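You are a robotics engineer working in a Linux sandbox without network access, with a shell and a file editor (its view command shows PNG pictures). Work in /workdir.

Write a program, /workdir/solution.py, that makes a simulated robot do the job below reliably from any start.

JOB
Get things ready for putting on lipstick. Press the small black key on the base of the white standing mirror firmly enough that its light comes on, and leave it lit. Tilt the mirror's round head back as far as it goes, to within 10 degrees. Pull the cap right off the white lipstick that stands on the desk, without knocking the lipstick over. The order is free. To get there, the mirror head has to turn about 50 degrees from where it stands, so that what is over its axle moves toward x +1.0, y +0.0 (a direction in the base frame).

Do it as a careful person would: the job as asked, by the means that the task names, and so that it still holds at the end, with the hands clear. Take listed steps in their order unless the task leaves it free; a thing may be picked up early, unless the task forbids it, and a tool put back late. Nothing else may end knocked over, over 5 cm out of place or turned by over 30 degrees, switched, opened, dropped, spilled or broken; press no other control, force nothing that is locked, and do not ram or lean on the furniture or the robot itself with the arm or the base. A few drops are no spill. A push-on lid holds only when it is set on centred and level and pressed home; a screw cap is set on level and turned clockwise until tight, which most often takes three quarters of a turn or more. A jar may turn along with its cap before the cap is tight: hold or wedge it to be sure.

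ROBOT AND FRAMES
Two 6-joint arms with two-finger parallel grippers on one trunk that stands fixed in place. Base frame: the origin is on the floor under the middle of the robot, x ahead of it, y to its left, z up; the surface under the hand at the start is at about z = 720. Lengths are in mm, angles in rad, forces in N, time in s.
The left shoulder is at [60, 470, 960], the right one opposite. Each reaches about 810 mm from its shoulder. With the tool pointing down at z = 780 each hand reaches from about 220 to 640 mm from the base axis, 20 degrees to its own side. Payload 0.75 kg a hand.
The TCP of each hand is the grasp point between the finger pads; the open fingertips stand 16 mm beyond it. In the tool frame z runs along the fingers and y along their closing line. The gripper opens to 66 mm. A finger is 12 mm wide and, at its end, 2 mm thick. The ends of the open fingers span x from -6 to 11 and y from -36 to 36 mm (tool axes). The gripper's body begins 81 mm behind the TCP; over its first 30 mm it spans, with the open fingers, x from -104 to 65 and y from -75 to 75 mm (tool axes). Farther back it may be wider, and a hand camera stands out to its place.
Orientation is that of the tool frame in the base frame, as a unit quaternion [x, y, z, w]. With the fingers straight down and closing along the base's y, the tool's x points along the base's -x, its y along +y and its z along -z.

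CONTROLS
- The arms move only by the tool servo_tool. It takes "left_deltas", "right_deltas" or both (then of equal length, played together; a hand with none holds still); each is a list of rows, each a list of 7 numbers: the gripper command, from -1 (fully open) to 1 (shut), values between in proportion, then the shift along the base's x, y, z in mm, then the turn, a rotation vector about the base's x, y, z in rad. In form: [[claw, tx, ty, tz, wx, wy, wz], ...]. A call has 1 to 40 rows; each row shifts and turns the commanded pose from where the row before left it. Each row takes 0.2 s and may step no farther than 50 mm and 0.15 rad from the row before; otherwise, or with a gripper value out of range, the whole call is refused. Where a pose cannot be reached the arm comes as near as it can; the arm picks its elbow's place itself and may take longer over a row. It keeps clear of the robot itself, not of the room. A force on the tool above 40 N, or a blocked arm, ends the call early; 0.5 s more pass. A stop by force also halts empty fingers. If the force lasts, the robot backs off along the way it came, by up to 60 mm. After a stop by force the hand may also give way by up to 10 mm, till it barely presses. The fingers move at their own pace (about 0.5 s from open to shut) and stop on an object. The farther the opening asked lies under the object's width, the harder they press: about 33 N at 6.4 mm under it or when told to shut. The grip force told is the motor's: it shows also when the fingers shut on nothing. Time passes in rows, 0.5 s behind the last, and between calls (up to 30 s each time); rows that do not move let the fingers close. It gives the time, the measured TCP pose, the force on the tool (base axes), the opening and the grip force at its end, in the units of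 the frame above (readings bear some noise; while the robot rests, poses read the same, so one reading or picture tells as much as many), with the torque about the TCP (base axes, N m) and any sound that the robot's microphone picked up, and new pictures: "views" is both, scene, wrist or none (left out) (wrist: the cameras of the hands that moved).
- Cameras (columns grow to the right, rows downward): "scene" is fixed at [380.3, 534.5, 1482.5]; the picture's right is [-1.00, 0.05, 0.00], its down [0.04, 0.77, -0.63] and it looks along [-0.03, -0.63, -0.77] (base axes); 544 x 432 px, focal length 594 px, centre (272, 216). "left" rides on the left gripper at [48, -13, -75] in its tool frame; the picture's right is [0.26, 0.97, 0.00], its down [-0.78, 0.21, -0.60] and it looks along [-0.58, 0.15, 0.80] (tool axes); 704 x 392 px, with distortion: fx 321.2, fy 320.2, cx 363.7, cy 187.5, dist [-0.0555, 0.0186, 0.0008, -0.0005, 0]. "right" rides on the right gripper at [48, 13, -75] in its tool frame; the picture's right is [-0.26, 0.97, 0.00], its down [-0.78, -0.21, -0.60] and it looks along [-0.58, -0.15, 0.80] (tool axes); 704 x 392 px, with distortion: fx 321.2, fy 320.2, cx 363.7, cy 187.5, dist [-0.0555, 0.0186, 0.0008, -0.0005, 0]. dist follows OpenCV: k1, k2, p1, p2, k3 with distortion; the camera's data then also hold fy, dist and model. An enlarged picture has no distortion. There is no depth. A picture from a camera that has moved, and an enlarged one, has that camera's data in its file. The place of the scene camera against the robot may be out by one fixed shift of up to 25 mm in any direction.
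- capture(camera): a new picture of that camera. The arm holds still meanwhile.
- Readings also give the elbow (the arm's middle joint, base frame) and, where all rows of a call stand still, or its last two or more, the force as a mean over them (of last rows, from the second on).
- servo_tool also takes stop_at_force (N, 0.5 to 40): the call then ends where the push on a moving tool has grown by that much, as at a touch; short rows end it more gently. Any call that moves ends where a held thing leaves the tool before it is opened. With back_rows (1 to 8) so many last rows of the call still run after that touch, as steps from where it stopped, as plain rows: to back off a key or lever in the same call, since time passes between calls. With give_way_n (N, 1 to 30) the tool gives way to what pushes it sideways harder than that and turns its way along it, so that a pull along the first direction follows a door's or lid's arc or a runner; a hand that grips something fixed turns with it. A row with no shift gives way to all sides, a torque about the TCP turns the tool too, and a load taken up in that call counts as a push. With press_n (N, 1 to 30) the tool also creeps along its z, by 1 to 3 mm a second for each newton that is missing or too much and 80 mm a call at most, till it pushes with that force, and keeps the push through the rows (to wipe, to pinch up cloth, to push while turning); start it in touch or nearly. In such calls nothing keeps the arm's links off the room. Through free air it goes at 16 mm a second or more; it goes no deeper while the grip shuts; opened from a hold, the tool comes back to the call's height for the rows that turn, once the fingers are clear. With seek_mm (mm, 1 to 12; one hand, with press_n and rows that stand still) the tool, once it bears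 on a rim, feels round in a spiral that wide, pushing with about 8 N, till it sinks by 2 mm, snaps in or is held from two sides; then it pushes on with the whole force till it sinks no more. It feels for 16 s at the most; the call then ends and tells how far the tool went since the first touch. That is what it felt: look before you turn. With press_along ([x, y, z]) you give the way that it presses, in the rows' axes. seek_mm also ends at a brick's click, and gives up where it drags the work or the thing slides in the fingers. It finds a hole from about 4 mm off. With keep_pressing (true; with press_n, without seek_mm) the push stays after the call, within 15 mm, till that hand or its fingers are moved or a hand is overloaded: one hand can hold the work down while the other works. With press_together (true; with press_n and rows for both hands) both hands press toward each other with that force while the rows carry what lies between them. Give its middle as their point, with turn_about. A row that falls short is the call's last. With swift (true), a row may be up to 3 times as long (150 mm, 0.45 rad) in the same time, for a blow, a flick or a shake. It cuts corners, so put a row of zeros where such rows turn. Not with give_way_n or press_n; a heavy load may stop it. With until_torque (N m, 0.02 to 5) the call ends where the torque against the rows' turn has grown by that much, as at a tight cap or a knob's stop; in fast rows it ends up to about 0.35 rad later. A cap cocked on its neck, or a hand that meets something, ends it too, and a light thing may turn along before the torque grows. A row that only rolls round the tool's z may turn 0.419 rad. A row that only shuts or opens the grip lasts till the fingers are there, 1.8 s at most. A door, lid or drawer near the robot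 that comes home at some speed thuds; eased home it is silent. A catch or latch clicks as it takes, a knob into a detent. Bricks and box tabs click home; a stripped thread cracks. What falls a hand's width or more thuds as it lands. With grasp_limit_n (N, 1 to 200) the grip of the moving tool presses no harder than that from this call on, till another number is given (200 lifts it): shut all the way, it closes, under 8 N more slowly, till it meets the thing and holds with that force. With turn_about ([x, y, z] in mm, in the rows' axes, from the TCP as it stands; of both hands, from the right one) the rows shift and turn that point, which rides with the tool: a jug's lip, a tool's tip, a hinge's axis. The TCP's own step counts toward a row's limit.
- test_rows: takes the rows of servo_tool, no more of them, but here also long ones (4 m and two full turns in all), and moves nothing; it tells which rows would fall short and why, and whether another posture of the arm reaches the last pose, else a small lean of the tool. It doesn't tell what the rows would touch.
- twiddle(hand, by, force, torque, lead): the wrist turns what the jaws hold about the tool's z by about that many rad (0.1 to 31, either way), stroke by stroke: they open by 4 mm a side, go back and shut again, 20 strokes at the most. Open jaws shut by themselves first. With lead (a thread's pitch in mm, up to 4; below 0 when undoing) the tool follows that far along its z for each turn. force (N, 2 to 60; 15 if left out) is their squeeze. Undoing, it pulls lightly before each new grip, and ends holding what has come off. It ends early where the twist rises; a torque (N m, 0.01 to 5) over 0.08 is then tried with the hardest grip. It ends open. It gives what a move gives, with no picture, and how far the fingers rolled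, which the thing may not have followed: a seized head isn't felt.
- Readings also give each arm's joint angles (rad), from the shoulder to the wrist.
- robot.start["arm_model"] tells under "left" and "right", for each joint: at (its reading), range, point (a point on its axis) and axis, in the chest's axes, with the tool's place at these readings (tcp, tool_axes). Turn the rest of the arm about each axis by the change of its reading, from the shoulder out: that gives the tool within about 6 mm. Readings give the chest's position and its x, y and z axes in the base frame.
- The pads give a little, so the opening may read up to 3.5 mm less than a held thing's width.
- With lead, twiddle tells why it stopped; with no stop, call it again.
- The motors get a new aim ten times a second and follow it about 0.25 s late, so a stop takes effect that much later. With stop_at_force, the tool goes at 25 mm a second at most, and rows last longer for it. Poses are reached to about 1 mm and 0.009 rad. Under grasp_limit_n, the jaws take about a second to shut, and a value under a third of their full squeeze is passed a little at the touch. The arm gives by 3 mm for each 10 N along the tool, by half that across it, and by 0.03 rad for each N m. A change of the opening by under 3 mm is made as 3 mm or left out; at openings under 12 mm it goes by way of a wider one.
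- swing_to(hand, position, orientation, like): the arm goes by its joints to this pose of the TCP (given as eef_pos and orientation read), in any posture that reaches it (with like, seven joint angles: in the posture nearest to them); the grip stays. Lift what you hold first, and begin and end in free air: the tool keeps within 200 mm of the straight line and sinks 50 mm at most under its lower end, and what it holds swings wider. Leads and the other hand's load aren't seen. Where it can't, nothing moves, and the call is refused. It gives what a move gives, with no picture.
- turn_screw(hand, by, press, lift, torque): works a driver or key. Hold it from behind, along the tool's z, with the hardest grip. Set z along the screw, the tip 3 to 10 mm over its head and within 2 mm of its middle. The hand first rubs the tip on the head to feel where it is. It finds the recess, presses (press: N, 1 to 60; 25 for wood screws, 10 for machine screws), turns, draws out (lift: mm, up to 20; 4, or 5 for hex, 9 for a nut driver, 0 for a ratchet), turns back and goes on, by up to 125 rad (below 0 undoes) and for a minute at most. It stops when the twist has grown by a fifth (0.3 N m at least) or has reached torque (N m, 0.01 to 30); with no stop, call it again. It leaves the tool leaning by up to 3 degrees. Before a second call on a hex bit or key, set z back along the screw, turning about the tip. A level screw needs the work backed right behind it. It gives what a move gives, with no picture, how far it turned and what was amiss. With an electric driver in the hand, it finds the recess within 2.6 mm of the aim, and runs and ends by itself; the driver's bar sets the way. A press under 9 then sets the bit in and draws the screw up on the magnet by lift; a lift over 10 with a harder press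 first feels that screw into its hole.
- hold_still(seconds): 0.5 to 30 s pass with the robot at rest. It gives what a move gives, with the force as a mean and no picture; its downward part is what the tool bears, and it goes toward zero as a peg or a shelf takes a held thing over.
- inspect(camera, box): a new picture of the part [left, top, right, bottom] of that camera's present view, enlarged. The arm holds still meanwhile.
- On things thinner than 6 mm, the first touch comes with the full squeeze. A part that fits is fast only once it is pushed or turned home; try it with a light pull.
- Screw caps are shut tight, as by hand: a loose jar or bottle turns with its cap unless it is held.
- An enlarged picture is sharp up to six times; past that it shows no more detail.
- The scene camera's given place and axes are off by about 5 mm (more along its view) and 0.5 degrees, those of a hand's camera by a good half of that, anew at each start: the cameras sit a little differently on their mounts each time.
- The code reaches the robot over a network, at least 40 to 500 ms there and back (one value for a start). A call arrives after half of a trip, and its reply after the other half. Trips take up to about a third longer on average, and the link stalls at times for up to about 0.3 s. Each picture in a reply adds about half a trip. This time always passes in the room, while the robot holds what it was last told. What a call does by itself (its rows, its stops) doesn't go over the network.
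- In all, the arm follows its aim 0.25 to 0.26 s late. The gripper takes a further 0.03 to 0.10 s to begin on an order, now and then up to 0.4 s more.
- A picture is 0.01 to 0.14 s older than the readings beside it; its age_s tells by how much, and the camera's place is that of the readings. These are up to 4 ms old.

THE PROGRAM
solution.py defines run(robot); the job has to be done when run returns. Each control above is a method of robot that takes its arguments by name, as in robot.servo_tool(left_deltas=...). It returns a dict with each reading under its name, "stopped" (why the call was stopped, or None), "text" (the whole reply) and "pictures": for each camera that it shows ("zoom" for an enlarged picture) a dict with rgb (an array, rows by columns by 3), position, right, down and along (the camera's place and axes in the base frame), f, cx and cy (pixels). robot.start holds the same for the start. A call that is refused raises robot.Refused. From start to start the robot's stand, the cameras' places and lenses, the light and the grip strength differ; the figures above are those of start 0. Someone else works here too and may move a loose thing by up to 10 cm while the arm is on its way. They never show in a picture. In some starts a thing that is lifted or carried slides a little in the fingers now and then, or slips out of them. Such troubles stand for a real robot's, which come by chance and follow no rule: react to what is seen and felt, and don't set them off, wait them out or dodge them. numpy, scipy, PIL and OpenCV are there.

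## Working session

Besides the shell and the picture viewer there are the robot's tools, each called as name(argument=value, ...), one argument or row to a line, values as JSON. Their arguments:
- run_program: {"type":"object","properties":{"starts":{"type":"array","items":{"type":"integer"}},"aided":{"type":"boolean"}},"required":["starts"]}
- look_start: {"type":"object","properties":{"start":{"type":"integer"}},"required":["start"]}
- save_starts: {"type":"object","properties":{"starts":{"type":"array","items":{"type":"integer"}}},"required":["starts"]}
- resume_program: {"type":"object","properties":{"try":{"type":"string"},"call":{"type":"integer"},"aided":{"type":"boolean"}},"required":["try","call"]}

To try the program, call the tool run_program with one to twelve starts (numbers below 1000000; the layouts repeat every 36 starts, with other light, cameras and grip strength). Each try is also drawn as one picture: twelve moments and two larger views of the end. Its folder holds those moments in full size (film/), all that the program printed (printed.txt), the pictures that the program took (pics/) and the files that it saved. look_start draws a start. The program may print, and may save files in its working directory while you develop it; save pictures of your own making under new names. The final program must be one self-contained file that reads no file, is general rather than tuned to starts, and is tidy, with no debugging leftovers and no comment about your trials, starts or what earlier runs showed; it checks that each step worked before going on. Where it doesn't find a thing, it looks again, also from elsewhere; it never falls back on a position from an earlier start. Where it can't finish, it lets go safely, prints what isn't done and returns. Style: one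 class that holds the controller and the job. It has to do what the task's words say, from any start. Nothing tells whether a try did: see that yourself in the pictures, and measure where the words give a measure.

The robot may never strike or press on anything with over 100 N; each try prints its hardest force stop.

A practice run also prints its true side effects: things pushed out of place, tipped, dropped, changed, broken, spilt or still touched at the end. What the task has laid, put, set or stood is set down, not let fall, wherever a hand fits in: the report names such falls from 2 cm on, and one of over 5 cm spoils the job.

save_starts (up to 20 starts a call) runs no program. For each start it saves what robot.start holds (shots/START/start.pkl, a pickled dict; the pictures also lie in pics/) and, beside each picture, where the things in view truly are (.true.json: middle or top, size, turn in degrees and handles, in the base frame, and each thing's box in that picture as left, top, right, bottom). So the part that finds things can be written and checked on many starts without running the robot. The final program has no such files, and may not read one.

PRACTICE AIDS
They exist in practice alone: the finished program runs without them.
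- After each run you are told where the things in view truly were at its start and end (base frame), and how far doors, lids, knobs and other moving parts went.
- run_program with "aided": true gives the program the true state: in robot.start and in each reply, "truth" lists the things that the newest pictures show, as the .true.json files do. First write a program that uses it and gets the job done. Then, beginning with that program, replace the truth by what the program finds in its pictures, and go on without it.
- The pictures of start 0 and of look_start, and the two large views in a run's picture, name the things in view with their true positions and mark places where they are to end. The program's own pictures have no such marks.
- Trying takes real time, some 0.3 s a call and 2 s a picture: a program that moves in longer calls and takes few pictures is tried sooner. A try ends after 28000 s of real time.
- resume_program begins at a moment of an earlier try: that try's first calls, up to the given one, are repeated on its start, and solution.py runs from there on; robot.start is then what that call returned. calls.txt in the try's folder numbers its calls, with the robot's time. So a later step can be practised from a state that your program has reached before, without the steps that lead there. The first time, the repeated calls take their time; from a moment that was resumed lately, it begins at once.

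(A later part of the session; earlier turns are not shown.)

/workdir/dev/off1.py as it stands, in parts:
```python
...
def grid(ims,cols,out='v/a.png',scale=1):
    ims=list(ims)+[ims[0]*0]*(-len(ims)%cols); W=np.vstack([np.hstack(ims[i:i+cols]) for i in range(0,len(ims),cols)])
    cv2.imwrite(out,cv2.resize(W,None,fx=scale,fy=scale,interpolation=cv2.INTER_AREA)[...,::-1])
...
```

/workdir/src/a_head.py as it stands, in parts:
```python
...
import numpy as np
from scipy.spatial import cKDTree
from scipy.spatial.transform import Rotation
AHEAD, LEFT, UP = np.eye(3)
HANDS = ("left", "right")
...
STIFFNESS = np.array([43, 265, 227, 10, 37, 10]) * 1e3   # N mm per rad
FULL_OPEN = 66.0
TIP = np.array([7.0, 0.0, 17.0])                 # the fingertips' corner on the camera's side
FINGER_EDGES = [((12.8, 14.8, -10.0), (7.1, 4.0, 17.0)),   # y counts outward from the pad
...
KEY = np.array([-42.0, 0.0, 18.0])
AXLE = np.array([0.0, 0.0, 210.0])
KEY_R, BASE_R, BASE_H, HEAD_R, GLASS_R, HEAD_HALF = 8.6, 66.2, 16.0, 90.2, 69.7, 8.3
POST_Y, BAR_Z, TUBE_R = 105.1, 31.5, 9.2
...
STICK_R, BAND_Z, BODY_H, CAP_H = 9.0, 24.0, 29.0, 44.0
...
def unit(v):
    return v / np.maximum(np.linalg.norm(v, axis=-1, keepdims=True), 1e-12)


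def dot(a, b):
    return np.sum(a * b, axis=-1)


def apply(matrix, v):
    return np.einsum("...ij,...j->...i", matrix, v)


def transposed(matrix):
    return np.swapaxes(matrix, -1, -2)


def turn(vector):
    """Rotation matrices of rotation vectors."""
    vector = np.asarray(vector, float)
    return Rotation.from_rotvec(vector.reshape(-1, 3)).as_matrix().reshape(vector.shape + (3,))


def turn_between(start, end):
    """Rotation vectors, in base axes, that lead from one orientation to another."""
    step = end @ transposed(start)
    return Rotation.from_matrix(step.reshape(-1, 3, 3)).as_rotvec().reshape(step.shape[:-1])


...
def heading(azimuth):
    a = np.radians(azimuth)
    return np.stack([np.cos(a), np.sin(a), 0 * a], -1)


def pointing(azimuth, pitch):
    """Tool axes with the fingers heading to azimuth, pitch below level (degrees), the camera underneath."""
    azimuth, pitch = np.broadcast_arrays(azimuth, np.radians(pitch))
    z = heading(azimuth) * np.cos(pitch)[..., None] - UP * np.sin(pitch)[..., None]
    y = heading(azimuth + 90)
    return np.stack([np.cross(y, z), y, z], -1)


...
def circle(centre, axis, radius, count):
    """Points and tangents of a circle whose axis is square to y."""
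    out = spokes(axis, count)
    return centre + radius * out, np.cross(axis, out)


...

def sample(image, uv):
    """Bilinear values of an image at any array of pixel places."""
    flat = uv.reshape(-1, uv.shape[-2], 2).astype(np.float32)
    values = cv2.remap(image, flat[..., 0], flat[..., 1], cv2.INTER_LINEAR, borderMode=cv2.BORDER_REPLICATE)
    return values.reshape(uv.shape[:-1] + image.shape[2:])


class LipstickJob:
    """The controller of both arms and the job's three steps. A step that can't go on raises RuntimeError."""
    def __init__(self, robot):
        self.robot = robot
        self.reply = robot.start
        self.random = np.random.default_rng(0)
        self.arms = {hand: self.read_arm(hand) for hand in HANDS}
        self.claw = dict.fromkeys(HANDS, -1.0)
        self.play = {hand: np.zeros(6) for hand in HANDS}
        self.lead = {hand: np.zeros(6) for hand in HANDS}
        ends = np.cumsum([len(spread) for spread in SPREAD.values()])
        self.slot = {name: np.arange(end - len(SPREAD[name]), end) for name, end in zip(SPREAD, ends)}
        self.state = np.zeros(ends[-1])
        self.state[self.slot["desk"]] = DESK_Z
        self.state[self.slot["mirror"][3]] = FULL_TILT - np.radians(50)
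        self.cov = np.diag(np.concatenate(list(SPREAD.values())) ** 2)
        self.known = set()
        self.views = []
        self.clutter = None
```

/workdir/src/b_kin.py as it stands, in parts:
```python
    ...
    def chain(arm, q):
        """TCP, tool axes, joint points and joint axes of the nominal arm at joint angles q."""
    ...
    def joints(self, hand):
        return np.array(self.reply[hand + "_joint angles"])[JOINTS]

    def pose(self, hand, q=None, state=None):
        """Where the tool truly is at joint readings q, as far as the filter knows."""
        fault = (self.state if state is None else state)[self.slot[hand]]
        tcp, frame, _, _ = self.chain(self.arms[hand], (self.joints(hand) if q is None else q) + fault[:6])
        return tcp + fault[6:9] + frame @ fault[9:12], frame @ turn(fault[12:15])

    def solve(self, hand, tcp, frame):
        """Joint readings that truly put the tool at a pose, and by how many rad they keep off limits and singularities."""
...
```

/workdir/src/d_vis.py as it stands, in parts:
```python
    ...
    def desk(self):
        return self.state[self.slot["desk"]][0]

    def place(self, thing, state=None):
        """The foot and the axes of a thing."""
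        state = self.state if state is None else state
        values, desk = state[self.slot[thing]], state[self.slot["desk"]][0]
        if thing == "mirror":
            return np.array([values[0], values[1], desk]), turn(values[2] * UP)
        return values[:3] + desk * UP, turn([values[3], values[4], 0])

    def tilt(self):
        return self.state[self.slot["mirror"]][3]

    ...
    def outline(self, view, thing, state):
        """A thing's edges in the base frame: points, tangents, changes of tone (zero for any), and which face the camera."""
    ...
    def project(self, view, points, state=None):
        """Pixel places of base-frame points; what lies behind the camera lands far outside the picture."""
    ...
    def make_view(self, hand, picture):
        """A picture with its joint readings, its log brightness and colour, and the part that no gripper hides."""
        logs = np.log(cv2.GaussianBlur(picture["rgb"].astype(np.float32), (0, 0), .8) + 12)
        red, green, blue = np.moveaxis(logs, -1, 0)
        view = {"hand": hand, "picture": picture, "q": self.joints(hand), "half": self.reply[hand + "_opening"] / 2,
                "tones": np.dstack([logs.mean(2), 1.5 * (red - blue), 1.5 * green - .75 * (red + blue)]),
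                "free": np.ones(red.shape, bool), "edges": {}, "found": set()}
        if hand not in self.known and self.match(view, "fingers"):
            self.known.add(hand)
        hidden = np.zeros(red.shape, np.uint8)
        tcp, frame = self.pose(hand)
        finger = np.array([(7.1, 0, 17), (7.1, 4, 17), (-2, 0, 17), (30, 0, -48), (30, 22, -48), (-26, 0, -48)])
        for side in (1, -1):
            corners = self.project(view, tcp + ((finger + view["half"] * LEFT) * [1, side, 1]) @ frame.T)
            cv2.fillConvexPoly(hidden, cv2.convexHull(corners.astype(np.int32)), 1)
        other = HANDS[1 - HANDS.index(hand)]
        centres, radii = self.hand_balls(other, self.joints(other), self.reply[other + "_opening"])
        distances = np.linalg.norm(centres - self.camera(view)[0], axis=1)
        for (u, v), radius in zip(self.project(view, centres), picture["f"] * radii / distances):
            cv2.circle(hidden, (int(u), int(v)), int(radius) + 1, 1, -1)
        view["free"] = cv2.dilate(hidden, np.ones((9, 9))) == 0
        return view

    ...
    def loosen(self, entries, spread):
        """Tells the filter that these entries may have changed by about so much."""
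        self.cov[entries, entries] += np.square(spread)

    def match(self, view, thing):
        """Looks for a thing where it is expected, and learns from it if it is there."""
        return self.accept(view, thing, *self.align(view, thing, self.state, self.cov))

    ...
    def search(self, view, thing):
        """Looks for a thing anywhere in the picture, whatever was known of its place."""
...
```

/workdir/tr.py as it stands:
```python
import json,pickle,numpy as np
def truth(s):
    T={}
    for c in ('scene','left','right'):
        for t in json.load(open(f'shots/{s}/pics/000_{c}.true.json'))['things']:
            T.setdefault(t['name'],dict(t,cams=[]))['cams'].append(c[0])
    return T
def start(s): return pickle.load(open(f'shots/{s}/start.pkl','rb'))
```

```bash
cd /workdir; python - <<'E'
s=open('src/a_head.py').read()
s=s.replace('''FULL_OPEN = 66.0
''','''PLAY = np.array([2.5, 17, 9, 4, 7, 7]) * 1e-3    # how far a joint's aim must lead before friction lets it move
FULL_OPEN = 66.0
SHELF_X, SHELF_Z = 200.0, 835.0                  # the front and top of the robot's own stand
''')
s=s.replace('''        self.claw = dict.fromkeys(HANDS, -1.0)
        self.play = {hand: np.zeros(6) for hand in HANDS}
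        self.lead = {hand: np.zeros(6) for hand in HANDS}
''','''        self.opening = dict.fromkeys(HANDS, FULL_OPEN)
        self.slack, self.load = ({hand: np.zeros(6) for hand in HANDS} for _ in range(2))
        self.push = dict.fromkeys(HANDS, 0.0)
''')
s=s.replace('''def sample(image''','''def cylinder_distance(points, centre, axis, radius, half):
    along = dot(points - centre, axis)
    out = np.sqrt(np.maximum(dot(points - centre, points - centre) - along ** 2, 0)) - radius
    along = np.abs(along) - half
    return np.hypot(np.maximum(out, 0), np.maximum(along, 0)) + np.minimum(np.maximum(out, along), 0)


def other(hand):
    return HANDS[1 - HANDS.index(hand)]


def sample(image''')
open('src/a_head.py','w').write(s)
s=open('src/d_vis.py').read()
s=s.replace('''        other = HANDS[1 - HANDS.index(hand)]
        centres, radii = self.hand_balls(other, self.joints(other), self.reply[other + "_opening"])
''','''        centres, radii = self.hand_balls(other(hand))
''')
open('src/d_vis.py','w').write(s)
E
cat > src/c_move.py <<'E'
    # ---------------------------------------------------------------- moving

    def sag(self, hand, q, push):
        """How far the joints' aims must lead for the fingertips to push upward with a force (N)."""
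        tcp, frame, points, axes = self.chain(self.arms[hand], q)
        return push * np.cross(axes, tcp + frame @ TIP - points)[:, 2] / STIFFNESS

    def servo(self, hand, steps, **options):
        """Plays steps of the tool, each split up as far as a row's limits ask."""
        parts = np.ceil(np.maximum(np.linalg.norm(steps[:, :3], axis=1) / 45, np.linalg.norm(steps[:, 3:], axis=1) / .14))
        parts = np.maximum(parts, 1).astype(int)
        steps = np.repeat(steps / parts[:, None], parts, axis=0)
        rows = np.c_[np.full(len(steps), 1 - 2 * self.opening[hand] / FULL_OPEN), steps].tolist()
        for first in range(0, len(rows), 40):
            self.reply = self.robot.servo_tool(**{hand + "_deltas": rows[first:first + 40]}, **options)
            if self.reply["stopped"]:
                return False
        return True

    def follow(self, hand, path, push=0.0):
        """Sends an arm through joint readings, making up for the joints' play, and ends with an upward push (N)."""
        q, slack = self.joints(hand), self.slack[hand]
        aims = [q + slack + self.load[hand]]
        forces = np.linspace(self.push[hand], push, len(path) + 1)[1:]
        for point, step, force in zip(path, np.diff([q, *path], axis=0), forces):
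            slack, load = np.clip(slack + 12 * step, -PLAY, PLAY), self.sag(hand, point, force)
            aims.append(point + slack + load)
        tcps, frames, _, _ = self.chain(self.arms[hand], np.array(aims))
        through = self.servo(hand, np.c_[np.diff(tcps, axis=0), turn_between(frames[:-1], frames[1:])])
        self.push[hand], self.load[hand] = push, load
        self.slack[hand] = np.clip(aims[-1] - load - self.joints(hand), -PLAY, PLAY)
        return through

    def miss(self, hand, q):
        """How far the fingertips are from where joint readings q would put them; a degree counts as a millimetre."""
        (tcp, wanted), (frame, axes) = self.pose(hand, np.array([self.joints(hand), q]))
        return max(np.linalg.norm(tcp - wanted + (frame - axes) @ TIP), np.degrees(np.linalg.norm(turn_between(frame, axes))))

    def settle(self, hand, q, tolerance=1.0):
        for _ in range(5):
            if self.miss(hand, q) < tolerance:
                break
            self.follow(hand, [q], self.push[hand])

    def slide(self, hand, tcp, frame, pace=8.0, push=0.0, tolerance=1.0):
        """Moves the tool along a straight line, by pace mm a row."""
        start, axes = self.pose(hand)
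        swing = turn_between(axes, frame)
        count = int(max(np.linalg.norm(tcp - start), 250 * np.linalg.norm(swing), 1.5 * abs(push - self.push[hand])) / pace) + 1
        shares = np.linspace(0, 1, count + 1)[1:, None]
        path, room = self.solve(hand, start + shares * (tcp - start), turn(shares * swing) @ axes)
        if room[-1] < -.1:
            raise RuntimeError(f"the {hand} hand can't reach {np.round(tcp)}")
        if self.follow(hand, path, push):
            self.settle(hand, path[-1], tolerance)

    def shift(self, hand, step, **options):
        tcp, frame = self.pose(hand)
        self.slide(hand, tcp + step, frame, **options)

    def grip(self, hand, opening, **options):
        """Sets the fingers and gives the opening that they reach."""
        self.opening[hand] = opening
        self.servo(hand, np.zeros((3, 6)), **options)
        return self.reply[hand + "_opening"]

E
cat > src/e_plan.py <<'E'
    # ---------------------------------------------------------------- clearances

    def hand_balls(self, hand, q=None, opening=None):
        """Centres and radii of balls that cover a hand and its forearm, as it stands or at joint readings q."""
        q = self.joints(hand) if q is None else q
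        opening = self.reply[hand + "_opening"] if opening is None else opening
        balls = [(x, y, -94, 17) for x in (-15, 15) for y in np.linspace(-62, 62, 7)]
        balls += [(-82, 0, -112, 30), (-45, 0, -112, 20), (52, 13 if hand == "right" else -13, -82, 14)]
        balls += [(0, 0, z, 36) for z in (-130, -165, -200)]
        for z in (15, 9, 2, -7, -18, -31, -46, -65):
            width, radius = min(4.6 + .36 * (17 - z), 26), min(1.5 + .12 * (17 - z), 9)
            balls += [(2.5 + x * (width - radius), side * (opening / 2 + radius), z, radius)
                      for x in (-1, 1) for side in (-1, 1)]
        balls = np.array(balls)
        tcp, frame = self.pose(hand, q)
        points = self.chain(self.arms[hand], q + self.state[self.slot[hand]][:6])[2]
        forearm = np.linspace(points[..., 4, :], points[..., 2, :], 7, axis=-2)[..., 1:, :]
        centres = np.concatenate([tcp[..., None, :] + balls[:, :3] @ transposed(frame), forearm], -2)
        return centres, np.r_[balls[:, 3], [30] * 6]

    def solids(self, tilt=None):
        """The known things as named cylinders: centre, axis, radius and half length."""
        solids = []
        if "mirror" in self.known:
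            foot, axes = self.place("mirror")
            back = turn((self.tilt() if tilt is None else tilt) * LEFT) @ AHEAD
            parts = [("base", BASE_H / 2 * UP, UP, BASE_R, BASE_H / 2), ("head", AXLE, back, HEAD_R, HEAD_HALF),
                     ("yoke", BAR_Z * UP, LEFT, TUBE_R, POST_Y)]
            for side in (-LEFT, LEFT):
                parts += [("yoke", POST_Y * side + 126 * UP, UP, TUBE_R, 96), ("yoke", AXLE + POST_Y * side, LEFT, 10, 16)]
            solids += [(name, foot + axes @ centre, axes @ axis, *size) for name, centre, axis, *size in parts]
        for thing, height in (("stick", BODY_H + CAP_H), ("cap", CAP_H)):
            if thing in self.known:
                solids.append((thing, self.place(thing)[0] + height / 2 * UP, UP, STICK_R, height / 2))
        return solids

    def gap(self, hand, q, opening=None, skip=(), tilt=None):
        """The smallest gap round a hand at any array of joint readings, leaving out what skip names."""
        centres, radii = self.hand_balls(hand, q, opening)
        x, _, z = np.moveaxis(centres, -1, 0)
        gaps = [np.maximum(x - SHELF_X, z - SHELF_Z), z - self.desk() + 15 * ("desk" in skip)]
        gaps += [cylinder_distance(centres, *shape) for name, *shape in self.solids(tilt) if name not in skip]
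        if other(hand) not in skip:
            gaps.append(self.ball_distance(centres, *self.hand_balls(other(hand))))
        return (np.min(gaps, axis=0) - radii).min(-1)

    @staticmethod
    def ball_distance(points, centres, radii):
        distances = cdist(points.reshape(-1, 3), centres) - radii
        return distances.min(1).reshape(points.shape[:-1])

    def travel(self, hand, goal, skip=(), tolerance=None):
        """Goes to joint readings by the shortest clear way, directly or through one other posture."""
        start, limits = self.joints(hand), self.arms[hand]["range"]
        ends = self.gap(hand, np.array([start, goal]), skip=skip)
        best = -np.inf, None
        for spread, count in ((0, 1), (.1, 60), (.25, 200), (.45, 400)):
            vias = (start + goal) / 2 + spread * self.random.normal(size=(count, 6)) * [.7, 1, 1, 1, 1, .5]
            vias = np.clip(vias, np.maximum(limits[:, 0], [-9, -9, .2, -9, .25, -9]), limits[:, 1])
            ways = np.concatenate([np.linspace(start, vias, 11, axis=1), np.linspace(vias, goal, 11, axis=1)[:, 1:]], 1)
            tcps, frames = self.pose(hand, ways)
            lengths = np.linalg.norm(np.diff(tcps, axis=1), axis=2)
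            lengths = np.maximum(lengths, 250 * np.linalg.norm(turn_between(frames[:, :-1], frames[:, 1:]), axis=2))
            gone = np.c_[np.zeros(count), np.cumsum(lengths, axis=1)]
            wanted = np.minimum(30, np.minimum(ends[0] - 3 + .2 * gone, ends[1] - 3 + .2 * (gone[:, -1:] - gone)))
            lack = np.maximum(wanted - self.gap(hand, ways, skip=skip), 0).max(1)
            pick = np.argmax(-lack - gone[:, -1] / 100)
            best = max(best, (-lack[pick], ways[pick], gone[pick]), key=lambda way: way[0])
            if best[0] > -2:
                break
        lack, way, gone = best
        if lack < -15:
            raise RuntimeError(f"the {hand} hand has no clear way")
        marks = np.linspace(0, gone[-1], int(gone[-1] / 28) + 3)[1:]
        if not self.follow(hand, np.transpose([np.interp(marks, gone, joint) for joint in way.T])):
            raise RuntimeError(f"the {hand} hand was stopped: {self.reply['stopped']}")
        if tolerance:
            self.settle(hand, goal, tolerance)

    def gaze(self, hand, target, azimuth, pitch, distance):
        """Clear joint readings that show a target between the open fingertips, as nearly as possible in the way asked."""
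        turns, leans, zooms = (grid.ravel() for grid in np.mgrid[-60:61:10, -24:25:8, 0:5])
        frames, eye = pointing(azimuth + turns, pitch + leans), self.arms[hand]["eye"]
        sight = eye + (distance + 35 * zooms[:, None]) * unit(TIP * UP - eye)
        q, room = self.solve(hand, target - apply(frames, sight), frames)
        lack = np.maximum(30 - self.gap(hand, q), 0)
        costs = np.abs(turns) / 10 + np.abs(leans) / 6 + 2 * zooms + lack / 2 + 100 * ((room < .1) | (lack > 18))
        if costs.min() >= 100:
            raise RuntimeError(f"the {hand} hand can't get a view of {np.round(target)}")
        return q[np.argmin(costs)]

E
sed -i 's/from scipy.spatial import cKDTree/from scipy.spatial.distance import cdist/' src/a_head.py
cat > dev/plan1.py <<'E'
import sys,glob,time,pickle; sys.path.insert(0,'.')
exec(''.join(open(f'src/{n}.py').read() for n in('a_head','b_kin','c_move','d_vis','e_plan')))
from tr import *
np.set_printoptions(precision=2,suppress=True,linewidth=200)
class Fake:
    def __init__(s,st): s.start=st
for M in((480,180),(430,180),(430,130),(430,80)):
    j=LipstickJob(Fake(start(0))); j.known={'mirror','stick'}; j.state[j.slot['mirror'][:2]]=M; j.state[j.slot['stick'][:2]]=np.add(M,[-10,-240]); L=j.place('stick')[0]
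    print('====',M)
    for hand,z,pitches,azs in(('left',5,(35,42,50),range(-90,-10,10)),('right',53,(50,60,70,80),range(10,100,10)),('right',5,(35,42,50),range(10,100,10)),('left',53,(30,40,50,60),range(-90,-10,10))):
        print(hand,z,list(azs))
        for p in pitches:
            out=''
            for az in azs:
                R=pointing(az,p); tcp=L+z*UP+3*heading(az)-R@TIP; q,room=j.solve(hand,tcp,R)
                g=j.gap(hand,q,36,skip=('stick','desk',other(hand)))
                t2,R2=j.pose(hand,q+j.sag(hand,q,10)); d=t2+R2@TIP-tcp-R@TIP
                out+=' | q5 %.2f r%5.2f g%3.0f %3.0f/%3.0f'%(q[4],room,g,d[2],np.hypot(*d[:2])) if room>-.15 else ' |'+' '*26
            print(p,out)
E
python dev/plan1.py | cut -c1-260
```

```text
==== (480, 180)
left 5 [-90, -80, -70, -60, -50, -40, -30, -20]
35  | q5 0.69 r 0.06 g-33  35/ 17 | q5 0.51 r 0.13 g-11  31/ 15 | q5 0.34 r 0.17 g  5  28/ 14 | q5 0.21 r 0.06 g -2  30/ 15 | q5 0.17 r 0.02 g  6  32/ 17 | q5 0.27 r 0.12 g 20  29/ 14 | q5 0.42 r 0.16 g 20  29/ 14 | q5 0.59 r 0.10 g 20  32/ 16
42  | q5 0.69 r 0.07 g-33  33/ 17 | q5 0.49 r 0.14 g-12  29/ 15 | q5 0.31 r 0.16 g 11  26/ 13 | q5 0.14 r-0.01 g  4  25/ 13 | q5 0.06 r-0.09 g  8  27/ 15 | q5 0.22 r 0.07 g 20  25/ 13 | q5 0.39 r 0.16 g 20  27/ 14 | q5 0.58 r 0.11 g 20  31/ 16
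50  | q5 0.76 r 0.05 g-34  31/ 18 | q5 0.58 r 0.11 g-12  29/ 16 | q5 0.43 r 0.16 g 11  28/ 16 | q5 0.32 r 0.17 g 14  28/ 17 | q5 0.29 r 0.14 g 13  29/ 17 | q5 0.36 r 0.17 g 20  28/ 16 | q5 0.49 r 0.14 g 20  28/ 16 | q5 0.66 r 0.09 g 20  30/ 17
right 53 [10, 20, 30, 40, 50, 60, 70, 80, 90]
50  | q5 0.56 r 0.41 g 68  23/ 14 | q5 0.40 r 0.25 g 68  21/ 12 | q5 0.25 r 0.10 g 68  20/ 12 | q5 0.12 r-0.03 g 68  21/ 14 | q5 0.12 r-0.03 g 68  21/ 14 | q5 0.25 r 0.10 g 68  20/ 12 | q5 0.40 r 0.25 g 68  21/ 12 | q5 0.56 r 0.41 g 68  23/ 14 | q5 0.72 r 0.42
60  | q5 0.65 r 0.44 g 68  21/ 14 | q5 0.54 r 0.39 g 68  21/ 14 | q5 0.45 r 0.30 g 68  21/ 14 | q5 0.40 r 0.25 g 68  21/ 14 | q5 0.40 r 0.25 g 68  21/ 14 | q5 0.45 r 0.30 g 68  21/ 14 | q5 0.54 r 0.39 g 68  21/ 14 | q5 0.65 r 0.44 g 68  21/ 14 | q5 0.78 r 0.41
70  | q5 0.84 r 0.39 g 58  20/ 13 | q5 0.77 r 0.41 g 67  19/ 13 | q5 0.73 r 0.42 g 68  19/ 13 | q5 0.70 r 0.43 g 63  19/ 13 | q5 0.70 r 0.43 g 57  19/ 13 | q5 0.73 r 0.42 g 52  19/ 13 | q5 0.77 r 0.41 g 49  19/ 13 | q5 0.84 r 0.39 g 47  20/ 13 | q5 0.92 r 0.36
80  | q5 1.08 r 0.29 g 48  18/ 10 | q5 1.05 r 0.30 g 53  18/ 10 | q5 1.03 r 0.31 g 60  18/ 10 | q5 1.02 r 0.31 g 53  18/ 10 | q5 1.02 r 0.31 g 42  18/ 10 | q5 1.03 r 0.31 g 32  18/ 10 | q5 1.05 r 0.30 g 26  18/ 10 | q5 1.08 r 0.29 g 22  18/ 10 | q5 1.11 r 0.28
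right 5 [10, 20, 30, 40, 50, 60, 70, 80, 90]
35  | q5 0.66 r 0.31 g 20  26/ 16 | q5 0.56 r 0.35 g 20  25/ 15 | q5 0.49 r 0.31 g 20  25/ 15 | q5 0.45 r 0.05 g 20  26/ 16 | q5 0.45 r 0.05 g 20  26/ 16 | q5 0.49 r 0.31 g 20  25/ 15 | q5 0.56 r 0.35 g 20  25/ 15 | q5 0.66 r 0.31 g 20  26/ 16 | q5 0.79 r 0.26
42  | q5 0.56 r 0.34 g 20  24/ 15 | q5 0.43 r 0.28 g 20  22/ 14 | q5 0.32 r 0.17 g 20  23/ 14 | q5 0.25 r 0.10 g 20  24/ 16 | q5 0.25 r 0.10 g 20  24/ 16 | q5 0.32 r 0.17 g 20  23/ 14 | q5 0.43 r 0.28 g 20  22/ 14 | q5 0.56 r 0.34 g 20  24/ 15 | q5 0.71 r 0.29
50  | q5 0.52 r 0.35 g 20  21/ 14 | q5 0.36 r 0.21 g 20  20/ 13 | q5 0.22 r 0.07 g 20  18/ 11 | q5 0.07 r-0.08 g 20  18/ 11 | q5 0.07 r-0.08 g 20  18/ 11 | q5 0.22 r 0.07 g 20  18/ 11 | q5 0.37 r 0.22 g 20  20/ 13 | q5 0.52 r 0.35 g 20  21/ 14 | q5 0.67 r 0.31
left 53 [-90, -80, -70, -60, -50, -40, -30, -20]
30  | q5 0.73 r 0.17 g-42  38/ 16 | q5 0.55 r 0.24 g-11  33/ 14 | q5 0.40 r 0.25 g  1  31/ 13 | q5 0.28 r 0.13 g -6  32/ 14 | q5 0.25 r 0.07 g  6  34/ 15 | q5 0.33 r 0.18 g 22  31/ 13 | q5 0.46 r 0.26 g 38  32/ 13 | q5 0.63 r 0.21 g 53  35/ 15
40  | q5 0.71 r 0.18 g-37  35/ 16 | q5 0.51 r 0.25 g-12  30/ 14 | q5 0.33 r 0.18 g 11  27/ 12 | q5 0.15 r-0.00 g  2  26/ 12 | q5 0.07 r-0.08 g  8  29/ 14 | q5 0.23 r 0.08 g 22  26/ 12 | q5 0.41 r 0.26 g 34  28/ 13 | q5 0.60 r 0.22 g 49  32/ 15
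50  | q5 0.81 r 0.15 g-34  32/ 17 | q5 0.63 r 0.21 g-12  30/ 15 | q5 0.49 r 0.26 g  6  29/ 15 | q5 0.39 r 0.24 g 14  29/ 15 | q5 0.37 r 0.22 g 13  29/ 16 | q5 0.43 r 0.27 g 22  29/ 15 | q5 0.55 r 0.24 g 34  29/ 15 | q5 0.71 r 0.19 g 44  31/ 16
60  | q5 1.03 r 0.04 g -4  29/ 17 | q5 0.88 r 0.12 g  4  28/ 15 | q5 0.78 r 0.16 g 15  27/ 15 | q5 0.72 r 0.19 g 27  27/ 14 | q5 0.71 r 0.19 g 23  27/ 14 | q5 0.75 r 0.18 g 25  27/ 14 | q5 0.82 r 0.15 g 34  28/ 15 | q5 0.94 r 0.09 g 42  29/ 16
==== (430, 180)
left 5 [-90, -80, -70, -60, -50, -40, -30, -20]
35  | q5 0.62 r 0.18 g-33  31/ 16 | q5 0.47 r 0.23 g-11  28/ 15 | q5 0.35 r 0.20 g  5  28/ 15 | q5 0.27 r 0.12 g -2  30/ 17 | q5 0.28 r 0.13 g  6  30/ 16 | q5 0.36 r 0.21 g 20  28/ 15 | q5 0.49 r 0.22 g 20  29/ 15 | q5 0.65 r 0.17 g 20  31/ 17
42  | q5 0.58 r 0.19 g-33  28/ 16 | q5 0.40 r 0.24 g-12  25/ 14 | q5 0.24 r 0.09 g 11  24/ 12 | q5 0.09 r-0.06 g  4  25/ 14 | q5 0.11 r-0.04 g  8  24/ 13 | q5 0.27 r 0.12 g 20  24/ 12 | q5 0.43 r 0.23 g 20  26/ 14 | q5 0.61 r 0.18 g 20  29/ 16
50  | q5 0.60 r 0.19 g-34  27/ 16 | q5 0.44 r 0.23 g-12  25/ 15 | q5 0.30 r 0.15 g 11  24/ 15 | q5 0.20 r 0.05 g 14  26/ 17 | q5 0.21 r 0.06 g 13  26/ 16 | q5 0.32 r 0.17 g 20  24/ 15 | q5 0.47 r 0.23 g 20  25/ 15 | q5 0.63 r 0.18 g 20  27/ 16
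right 53 [10, 20, 30, 40, 50, 60, 70, 80, 90]
50  | q5 0.58 r 0.43 g 68  21/ 14 | q5 0.43 r 0.28 g 68  19/ 12 | q5 0.28 r 0.13 g 68  17/ 11 | q5 0.13 r-0.02 g 68  17/ 10 | q5 0.02 r-0.13 g 68  17/ 10 | q5 0.17 r 0.02 g 68  17/ 10 | q5 0.32 r 0.17 g 68  18/ 11 | q5 0.47 r 0.32 g 68  19/ 12 | q5 0.62 r 0.47
60  | q5 0.62 r 0.47 g 68  19/ 14 | q5 0.51 r 0.36 g 68  18/ 13 | q5 0.40 r 0.25 g 68  18/ 13 | q5 0.33 r 0.18 g 68  19/ 14 | q5 0.31 r 0.16 g 68  19/ 14 | q5 0.34 r 0.19 g 68  19/ 14 | q5 0.43 r 0.28 g 68  18/ 13 | q5 0.54 r 0.39 g 68  19/ 13 | q5 0.66 r 0.51
70  | q5 0.77 r 0.49 g 58  17/ 13 | q5 0.70 r 0.51 g 67  17/ 12 | q5 0.64 r 0.49 g 68  17/ 12 | q5 0.61 r 0.46 g 63  17/ 13 | q5 0.60 r 0.45 g 57  17/ 13 | q5 0.62 r 0.47 g 52  17/ 13 | q5 0.66 r 0.51 g 49  17/ 12 | q5 0.71 r 0.50 g 47  17/ 12 | q5 0.79 r 0.48
80  | q5 0.97 r 0.42 g 48  16/ 10 | q5 0.94 r 0.43 g 53  16/ 10 | q5 0.92 r 0.43 g 60  16/ 10 | q5 0.90 r 0.44 g 53  16/ 10 | q5 0.90 r 0.44 g 42  16/ 10 | q5 0.91 r 0.44 g 32  16/ 10 | q5 0.92 r 0.43 g 26  16/ 10 | q5 0.95 r 0.42 g 22  16/ 10 | q5 0.98 r 0.41
right 5 [10, 20, 30, 40, 50, 60, 70, 80, 90]
35  | q5 0.73 r 0.36 g 16  25/ 16 | q5 0.64 r 0.39 g 20  24/ 15 | q5 0.58 r 0.28 g 20  23/ 15 | q5 0.55 r 0.08 g 20  24/ 15 | q5 0.55 r-0.06 g 20  24/ 15 | q5 0.56 r 0.13 g 20  24/ 15 | q5 0.60 r 0.32 g 20  23/ 15 | q5 0.66 r 0.38 g 20  24/ 15 | q5 0.75 r 0.35
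42  | q5 0.62 r 0.39 g 20  22/ 15 | q5 0.50 r 0.35 g 20  21/ 14 | q5 0.41 r 0.26 g 20  21/ 14 | q5 0.35 r 0.20 g 20  22/ 15 | q5 0.34 r-0.04 g 20  22/ 16 | q5 0.37 r 0.22 g 20  22/ 15 | q5 0.43 r 0.28 g 20  21/ 14 | q5 0.53 r 0.38 g 20  21/ 14 | q5 0.65 r 0.38
50  | q5 0.54 r 0.39 g 20  20/ 14 | q5 0.40 r 0.25 g 20  18/ 12 | q5 0.27 r 0.12 g 20  17/ 12 | q5 0.15 r 0.00 g 20  18/ 13 | q5 0.10 r-0.05 g 20  21/ 16 | q5 0.18 r 0.03 g 20  18/ 12 | q5 0.30 r 0.15 g 20  17/ 12 | q5 0.44 r 0.29 g 20  18/ 13 | q5 0.58 r 0.41
left 53 [-90, -80, -70, -60, -50, -40, -30, -20]
30  | q5 0.67 r 0.28 g-42  33/ 15 | q5 0.52 r 0.33 g-11  31/ 14 | q5 0.41 r 0.26 g  1  30/ 14 | q5 0.34 r 0.11 g -6  32/ 15 | q5 0.35 r 0.19 g  6  31/ 15 | q5 0.42 r 0.27 g 22  30/ 14 | q5 0.55 r 0.32 g 27  31/ 14 | q5 0.70 r 0.27 g 17  34/ 16
40  | q5 0.60 r 0.30 g-37  30/ 15 | q5 0.42 r 0.27 g-12  26/ 13 | q5 0.25 r 0.10 g 11  24/ 11 | q5 0.08 r-0.07 g  2  24/ 12 | q5 0.11 r-0.04 g  8  24/ 11 | q5 0.28 r 0.13 g 22  24/ 11 | q5 0.45 r 0.30 g 34  27/ 13 | q5 0.63 r 0.29 g 47  31/ 16
50  | q5 0.66 r 0.29 g-34  28/ 16 | q5 0.50 r 0.33 g-12  26/ 14 | q5 0.36 r 0.21 g  6  26/ 14 | q5 0.27 r 0.12 g 14  27/ 16 | q5 0.28 r 0.13 g 13  27/ 15 | q5 0.38 r 0.23 g 22  26/ 14 | q5 0.52 r 0.33 g 34  26/ 14 | q5 0.68 r 0.28 g 44  29/ 16
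60  | q5 0.82 r 0.24 g -4  26/ 16 | q5 0.71 r 0.28 g  4  25/ 15 | q5 0.63 r 0.30 g 15  25/ 14 | q5 0.59 r 0.31 g 27  25/ 15 | q5 0.59 r 0.31 g 23  25/ 15 | q5 0.64 r 0.30 g 25  25/ 15 | q5 0.73 r 0.27 g 34  26/ 15 | q5 0.85 r 0.23 g 42  27/ 16
==== (430, 130)
left 5 [-90, -80, -70, -60, -50, -40, -30, -20]
35  | q5 0.59 r 0.06 g-33  33/ 16 | q5 0.40 r 0.12 g-11  30/ 14 | q5 0.24 r 0.09 g  5  28/ 13 | q5 0.13 r-0.02 g -2  33/ 17 | q5 0.19 r 0.04 g  6  29/ 14 | q5 0.34 r 0.14 g 20  29/ 13 | q5 0.52 r 0.09 g 20  32/ 15 | q5 0.71 r 0.01 g 16  37/ 18
42  | q5 0.60 r 0.06 g-33  32/ 16 | q5 0.41 r 0.12 g-12  28/ 14 | q5 0.23 r 0.08 g 11  27/ 14 | q5 0.09 r-0.06 g  4  31/ 17 | q5 0.17 r 0.02 g  8  27/ 14 | q5 0.34 r 0.14 g 20  28/ 14 | q5 0.53 r 0.09 g 20  31/ 16 | q5 0.73 r 0.01 g 20  35/ 18
50  | q5 0.70 r 0.03 g-34  31/ 17 | q5 0.53 r 0.09 g-12  29/ 16 | q5 0.41 r 0.12 g 11  29/ 16 | q5 0.34 r 0.14 g 14  30/ 17 | q5 0.37 r 0.13 g 13  29/ 17 | q5 0.48 r 0.10 g 20  29/ 16 | q5 0.63 r 0.06 g 20  30/ 17 | q5 0.82 r-0.03 g 20  33/ 18
right 53 [10, 20, 30, 40, 50, 60, 70, 80, 90]
50  | q5 0.50 r 0.35 g 68  18/ 12 | q5 0.36 r 0.21 g 68  16/ 11 | q5 0.22 r 0.07 g 68  16/ 10 | q5 0.11 r-0.04 g 68  17/ 13 | q5 0.11 r-0.04 g 68  17/ 13 | q5 0.22 r 0.07 g 68  16/ 10 | q5 0.36 r 0.21 g 68  16/ 11 | q5 0.50 r 0.35 g 68  18/ 12 | q5 0.64 r 0.49
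60  | q5 0.52 r 0.37 g 68  16/ 12 | q5 0.40 r 0.25 g 68  16/ 12 | q5 0.30 r 0.15 g 68  16/ 13 | q5 0.23 r 0.08 g 68  17/ 14 | q5 0.23 r 0.08 g 68  17/ 14 | q5 0.30 r 0.15 g 68  16/ 12 | q5 0.40 r 0.25 g 68  16/ 12 | q5 0.52 r 0.37 g 68  16/ 12 | q5 0.64 r 0.49
70  | q5 0.65 r 0.50 g 58  15/ 12 | q5 0.59 r 0.44 g 67  15/ 12 | q5 0.54 r 0.39 g 68  15/ 12 | q5 0.51 r 0.36 g 63  15/ 12 | q5 0.51 r 0.36 g 57  15/ 12 | q5 0.54 r 0.39 g 52  15/ 12 | q5 0.59 r 0.44 g 49  15/ 12 | q5 0.65 r 0.50 g 47  15/ 12 | q5 0.73 r 0.57
80  | q5 0.85 r 0.53 g 48  14/ 10 | q5 0.82 r 0.54 g 53  14/ 10 | q5 0.81 r 0.54 g 60  14/ 10 | q5 0.80 r 0.55 g 53  14/ 10 | q5 0.80 r 0.55 g 42  14/ 10 | q5 0.81 r 0.54 g 32  14/ 10 | q5 0.82 r 0.54 g 26  14/ 10 | q5 0.85 r 0.53 g 22  14/ 10 | q5 0.88 r 0.52
right 5 [10, 20, 30, 40, 50, 60, 70, 80, 90]
35  | q5 0.73 r 0.41 g 16  22/ 15 | q5 0.68 r 0.27 g 20  21/ 15 | q5 0.66 r 0.12 g 20  21/ 15 | q5 0.65 r-0.02 g 20  22/ 15 | q5 0.65 r-0.02 g 20  22/ 15 | q5 0.66 r 0.12 g 20  21/ 15 | q5 0.68 r 0.27 g 20  21/ 15 | q5 0.73 r 0.41 g 20  22/ 15 | q5 0.81 r 0.39
42  | q5 0.60 r 0.45 g 20  20/ 14 | q5 0.52 r 0.37 g 20  19/ 14 | q5 0.46 r 0.25 g 20  20/ 15 | q5 0.44 r 0.03 g 20  20/ 15 | q5 0.44 r 0.03 g 20  20/ 15 | q5 0.46 r 0.25 g 20  20/ 15 | q5 0.52 r 0.37 g 20  19/ 14 | q5 0.60 r 0.45 g 20  20/ 14 | q5 0.70 r 0.43
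50  | q5 0.48 r 0.33 g 20  17/ 13 | q5 0.36 r 0.21 g 20  16/ 12 | q5 0.27 r 0.12 g 20  17/ 13 | q5 0.20 r 0.05 g 20  18/ 15 | q5 0.20 r 0.05 g 20  18/ 15 | q5 0.27 r 0.12 g 20  17/ 13 | q5 0.36 r 0.21 g 20  16/ 12 | q5 0.48 r 0.33 g 20  17/ 13 | q5 0.61 r 0.46
left 53 [-90, -80, -70, -60, -50, -40, -30, -20]
30  | q5 0.62 r 0.17 g-42  36/ 15 | q5 0.44 r 0.23 g-11  32/ 13 | q5 0.29 r 0.14 g  1  31/ 13 | q5 0.21 r 0.06 g -6  35/ 15 | q5 0.25 r 0.10 g  6  32/ 14 | q5 0.39 r 0.24 g 22  31/ 12 | q5 0.55 r 0.19 g 27  34/ 14 | q5 0.74 r 0.12 g 17  39/ 16
40  | q5 0.62 r 0.18 g-37  33/ 15 | q5 0.42 r 0.23 g-12  29/ 13 | q5 0.24 r 0.09 g 11  27/ 12 | q5 0.10 r-0.05 g  2  32/ 16 | q5 0.18 r 0.03 g  8  28/ 13 | q5 0.35 r 0.20 g 22  28/ 13 | q5 0.54 r 0.20 g 34  32/ 14 | q5 0.75 r 0.12 g 47  36/ 17
50  | q5 0.75 r 0.13 g-34  32/ 16 | q5 0.59 r 0.19 g-12  30/ 15 | q5 0.47 r 0.22 g  6  30/ 15 | q5 0.42 r 0.24 g 14  30/ 16 | q5 0.44 r 0.23 g 13  30/ 15 | q5 0.54 r 0.20 g 22  30/ 15 | q5 0.69 r 0.16 g 34  31/ 16 | q5 0.87 r 0.07 g 44  34/ 18
60  | q5 1.04 r-0.02 g -4  30/ 16 | q5 0.90 r 0.07 g  4  29/ 15 | q5 0.81 r 0.11 g 15  28/ 14 | q5 0.78 r 0.12 g 27  28/ 14 | q5 0.80 r 0.12 g 23  28/ 14 | q5 0.86 r 0.09 g 25  28/ 15 | q5 0.98 r 0.02 g 34  29/ 15 | q5 1.21 r-0.15 g 41  31/ 16
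==== (430, 80)
left 5 [-90, -80, -70, -60, -50, -40, -30, -20]
35  | q5 0.62 r-0.13 g-33  38/ 16 | q5 0.40 r-0.03 g-11  33/ 14 | q5 0.20 r 0.01 g  5  30/ 13 | q5 0.05 r-0.10 g -2  37/ 17 | q5 0.21 r 0.01 g  6  30/ 13 | q5 0.41 r-0.04 g 20  33/ 14 | q5 0.63 r-0.14 g 20  38/ 16 |                          
42  |                           | q5 0.51 r-0.07 g-12  34/ 16 | q5 0.35 r-0.02 g 11  34/ 16 | q5 0.28 r-0.00 g  4  35/ 17 | q5 0.35 r-0.02 g  8  34/ 16 | q5 0.52 r-0.07 g 20  34/ 16 |                           |                          
50  |                           |                           | q5 0.65 r-0.13 g 11  34/ 16 | q5 0.61 r-0.10 g 14  33/ 16 | q5 0.66 r-0.13 g 13  34/ 16 |                           |                           |                          
right 53 [10, 20, 30, 40, 50, 60, 70, 80, 90]
50  | q5 0.44 r 0.29 g 68  15/ 11 | q5 0.32 r 0.17 g 68  15/ 11 | q5 0.21 r 0.06 g 68  16/ 12 | q5 0.15 r-0.03 g 68  18/ 14 | q5 0.20 r 0.05 g 68  16/ 13 | q5 0.30 r 0.15 g 68  15/ 11 | q5 0.42 r 0.27 g 68  15/ 11 | q5 0.55 r 0.40 g 68  16/ 12 | q5 0.68 r 0.53
60  | q5 0.42 r 0.27 g 68  14/ 11 | q5 0.30 r 0.15 g 68  13/ 11 | q5 0.20 r 0.05 g 68  14/ 12 | q5 0.15 r-0.00 g 68  15/ 14 | q5 0.19 r 0.04 g 68  14/ 12 | q5 0.29 r 0.14 g 68  13/ 11 | q5 0.40 r 0.25 g 68  14/ 11 | q5 0.52 r 0.37 g 68  14/ 12 | q5 0.64 r 0.49
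70  | q5 0.55 r 0.40 g 58  13/ 11 | q5 0.49 r 0.34 g 67  13/ 12 | q5 0.45 r 0.30 g 68  13/ 12 | q5 0.43 r 0.28 g 63  14/ 12 | q5 0.44 r 0.29 g 57  14/ 12 | q5 0.48 r 0.33 g 52  13/ 12 | q5 0.54 r 0.39 g 49  13/ 11 | q5 0.61 r 0.46 g 47  13/ 11 | q5 0.69 r 0.54
80  | q5 0.75 r 0.60 g 48  12/ 10 | q5 0.73 r 0.58 g 53  12/ 10 | q5 0.72 r 0.57 g 60  12/ 10 | q5 0.71 r 0.56 g 53  12/ 10 | q5 0.72 r 0.57 g 42  12/ 10 | q5 0.73 r 0.58 g 32  12/ 10 | q5 0.75 r 0.60 g 26  12/ 10 | q5 0.78 r 0.62 g 22  12/  9 | q5 0.81 r 0.61
right 5 [10, 20, 30, 40, 50, 60, 70, 80, 90]
35  | q5 0.76 r 0.24 g 16  19/ 14 | q5 0.75 r 0.11 g 20  19/ 14 | q5 0.74 r 0.01 g 20  20/ 14 | q5 0.75 r-0.08 g 20  20/ 14 | q5 0.74 r-0.01 g 20  20/ 14 | q5 0.74 r 0.10 g 20  19/ 14 | q5 0.76 r 0.22 g 20  19/ 14 | q5 0.80 r 0.35 g 20  20/ 14 | q5 0.87 r 0.42
42  | q5 0.60 r 0.40 g 20  18/ 14 | q5 0.56 r 0.24 g 20  18/ 14 | q5 0.54 r 0.08 g 20  18/ 15 | q5 0.53 r-0.08 g 20  18/ 15 | q5 0.53 r 0.06 g 20  18/ 15 | q5 0.55 r 0.22 g 20  18/ 14 | q5 0.59 r 0.37 g 20  18/ 14 | q5 0.66 r 0.50 g 20  18/ 14 | q5 0.75 r 0.47
50  | q5 0.44 r 0.29 g 20  15/ 12 | q5 0.36 r 0.21 g 20  15/ 13 | q5 0.30 r 0.15 g 20  16/ 14 | q5 0.28 r-0.06 g 20  17/ 15 | q5 0.30 r 0.15 g 20  16/ 14 | q5 0.35 r 0.20 g 20  16/ 13 | q5 0.43 r 0.28 g 20  15/ 12 | q5 0.53 r 0.38 g 20  16/ 13 | q5 0.64 r 0.49
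left 53 [-90, -80, -70, -60, -50, -40, -30, -20]
30  | q5 0.61 r 0.01 g-42  39/ 14 | q5 0.39 r 0.09 g-11  33/ 12 | q5 0.20 r 0.05 g  1  30/ 11 | q5 0.05 r-0.10 g -6  38/ 15 | q5 0.21 r 0.06 g  6  30/ 11 | q5 0.41 r 0.09 g 22  34/ 12 | q5 0.62 r 0.01 g 27  39/ 14 |                          
40  | q5 0.71 r-0.03 g-37  38/ 16 | q5 0.50 r 0.06 g-12  35/ 14 | q5 0.34 r 0.11 g 11  34/ 15 | q5 0.27 r 0.12 g  2  36/ 16 | q5 0.34 r 0.11 g  8  34/ 15 | q5 0.51 r 0.06 g 22  35/ 14 | q5 0.73 r-0.04 g 34  39/ 16 |                          
50  |                           | q5 0.85 r-0.11 g-12  35/ 15 | q5 0.70 r-0.01 g  6  34/ 15 | q5 0.65 r 0.01 g 14  34/ 15 | q5 0.70 r-0.02 g 13  34/ 15 | q5 0.87 r-0.12 g 22  35/ 15 |                           |                          
60  | q5 1.15 r-0.15 g-14  30/ 26 | q5 1.10 r-0.15 g -3  30/ 16 | q5 1.07 r-0.15 g 10  29/ 10 | q5 1.05 r-0.15 g  9  29/  8 | q5 1.07 r-0.15 g  6  29/ 10 | q5 1.10 r-0.15 g 11  30/ 17 | q5 1.15 r-0.15 g 13  30/ 27 | q5 1.22 r-0.15 g 19  30/ 39
```

```bash
cd /workdir; cat > src/f_job.py <<'E'
    # ---------------------------------------------------------------- finding things

    def look(self, hand):
        self.loosen(self.slot[hand][9:15], [.5] * 3 + [.0015] * 3)
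        return self.make_view(hand, self.robot.capture(camera=hand)["pictures"][hand])

    def middle(self, thing):
        return self.place(thing)[0] + (100 if thing == "mirror" else 35) * UP

    def park(self, hand):
        side = 1 if hand == "left" else -1
        self.travel(hand, self.solve(hand, np.array([270.0, 240 * side, 1050]), pointing(0, 90))[0])

    def scan(self, hand, thing):
        """Looks over the desk from high up until a thing is found."""
        side = 1 if hand == "left" else -1
        for y, azimuth, pitch in ((150, 0, 90), (50, 0, 90), (280, 0, 90), (150, 25, 85), (150, -25, 85), (-30, 0, 90)):
            q, room = self.solve(hand, np.array([270.0, y * side, 1050]), pointing(-azimuth * side, pitch))
            if room > 0 and self.gap(hand, q) > 15:
                self.travel(hand, q)
                view = self.look(hand)
                if self.search(view, thing):
                    return
        raise RuntimeError(f"the {thing} wasn't found")

    def study(self, hand, thing, gazes):
        """Looks at a thing from each of several sides (azimuth, pitch, distance), and anew if it isn't where it was."""
        for _ in range(4):
            hits = 0
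            for gaze in gazes:
                self.travel(hand, self.gaze(hand, self.middle(thing), *gaze))
                view = self.look(hand)
                if self.match(view, thing):
                    hits += 1
                elif self.search(view, thing):
                    hits = 0
                if thing != "mirror":
                    self.match(view, "mirror")
            if hits >= 2 and thing in view["found"]:
                return
            if thing not in view["found"]:
                self.scan(hand, thing)
        raise RuntimeError(f"the {thing} couldn't be made out")

    # ---------------------------------------------------------------- the job

    def survey(self):
        for hand in HANDS:
            self.make_view(hand, self.robot.start["pictures"][hand])
        for hand in HANDS:
            tcp, frame = self.pose(hand)
            self.slide(hand, np.array([270, tcp[1], max(tcp[2], 1050)]), frame, pace=28, tolerance=30)
        self.park("right")
        self.scan("left", "mirror")

E
cat > dev/wrap.py <<'E'

import time, pickle
np.set_printoptions(precision=1, suppress=True, linewidth=170)
class Dev(LipstickJob):
    n = 0; quiet = False; pend = None
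    def accept(s, view, thing, share, state, cov):
        view.setdefault('log', []).append('%s %.2f' % (thing[:4], share)); r = super().accept(view, thing, share, state, cov)
        s.dump(view); return r
    def look(s, hand):
        s.flush(); t = time.process_time()
        before = dict(state=s.state.copy(), cov=s.cov.copy(), known=set(s.known), reply={k: v for k, v in s.reply.items() if k not in ('pictures',)})
        v = super().look(hand); s.n += 1; v['n'] = s.n; s.pend = v; v['t'] = t
        before['picture'] = v['picture']; pickle.dump((hand, before), open('v%02d.pkl' % s.n, 'wb')); s.dump(v)
        return v
    def dump(s, v):
        if 'n' not in v: return
        im = v['picture']['rgb'].copy()
        for th in v['found']:
            P, _, _, sh = s.outline(v, th, s.state)
            for u in s.project(v, P)[sh]: cv2.circle(im, tuple((u * 8).round().astype(int).tolist()), 8, (255, 0, 0), -1, cv2.LINE_AA, 3)
        cv2.putText(im, '%d %s %s' % (v['n'], v['hand'][0], ' '.join(v.get('log', []))), (5, 380), 0, .6, (255, 255, 0), 1)
        cv2.imwrite('o%02d.jpg' % v['n'], im[..., ::-1])
    def flush(s):
        v = s.pend; s.pend = None
        if v: s.note('v%02d' % v['n'], v['hand'][0], ' '.join(v.get('log', [])), '| M', s.state[s.slot['mirror']] * [1, 1, 57.3, 57.3], 'L', s.state[s.slot['stick']][:3], 'd %.1f' % s.desk())
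    def note(s, *a):
        s.flush()
        with open('log.txt', 'a') as f: print('%5.1f' % s.reply['t'], *a, file=f)
    def tip(s, hand):
        p, R = s.pose(hand); return p + R @ TIP
    def servo(s, hand, steps, **o):
        s.flush(); r = super().servo(hand, steps, **o); s.calls = getattr(s, 'calls', 0) + 1
        if not r or 'sound' in s.reply['text'] or 'hear' in s.reply['text']: s.note('REPLY', s.reply['stopped'], [l for l in s.reply['text'].split('\n') if 'sound' in l or 'hear' in l])
        return r
    def settle(s, hand, q, tolerance=1.0):
        a = s.miss(hand, q); c = s.calls; super().settle(hand, q, tolerance)
        if tolerance < 3: s.note('settle', hand[0], '%.1f -> %.1f in %d' % (a, s.miss(hand, q), s.calls - c), 'tip', s.tip(hand), 'push', s.push[hand], 'F', s.reply[hand + '_ft_force'])
E
cat > dev/x1.py <<'E'
def run(robot):
    j = Dev(robot)
    try:
        j.survey()
        j.study('left', 'mirror', [(-40, 80, 330), (30, 75, 300), (0, 65, 230), (-25, 55, 190)])
        foot, axes = j.place('mirror'); key = foot + axes @ KEY
        az, pitch = (g.ravel() for g in np.mgrid[-40:41:10, 38:60:4]); frames = pointing(az, pitch)
        q, room = j.solve('left', key - frames @ TIP, frames); gap = j.gap('left', q, 0, skip=('base', 'desk'))
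        i = np.argmax(np.minimum(gap, 22) + 50 * np.minimum(room, .25) + pitch / 10 - abs(az) / 30); frame = frames[i]
        j.note('key', key, az[i], pitch[i], gap[i], room[i], q[i] * 10)
        j.travel('right', j.gaze('right', j.middle('mirror') + 40 * UP, 45, 60, 330)); j.match(j.look('right'), 'mirror')
        j.travel('left', j.solve('left', key - frame @ TIP + 25 * UP - 30 * heading(az[i]), frame)[0])
        j.match(j.look('left'), 'mirror')
        j.grip('left', 0)
        foot, axes = j.place('mirror'); key = foot + axes @ KEY
        j.slide('left', key - frame @ TIP + 8 * UP, frame)
        j.look('left')
        j.slide('left', key - frame @ TIP + 1 * UP, frame, pace=3)
        for F in (3, 6, 10, 15):
            j.slide('left', key - frame @ TIP - 1 * UP, frame, pace=3, push=-F, tolerance=1.5)
            print(j.reply['text'] if F == 6 else '', end='')
            j.match(j.look('right'), 'mirror')
        j.slide('left', key - frame @ TIP, frame, pace=3, tolerance=9)
        j.slide('left', key - frame @ TIP + 25 * UP - 30 * heading(az[i]), frame, tolerance=9)
        j.grip('left', 66)
        j.match(j.look('right'), 'mirror'); j.match(j.look('left'), 'mirror')
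        j.study('left', 'mirror', [(0, 65, 230), (-25, 55, 190)])
    finally:
        j.flush(); print(open('log.txt').read())
E
cat > mk.sh <<'E'
#!/bin/bash
# build solution.py: parts + optional dev files
cd /workdir; cat src/a_head.py src/b_kin.py src/c_move.py src/d_vis.py src/e_plan.py src/f_job.py "$@" > solution.py; python -c "import ast;ast.parse(open('solution.py').read())"
E
chmod +x mk.sh; ./mk.sh dev/wrap.py dev/x1.py
```

```text
(no output)
```

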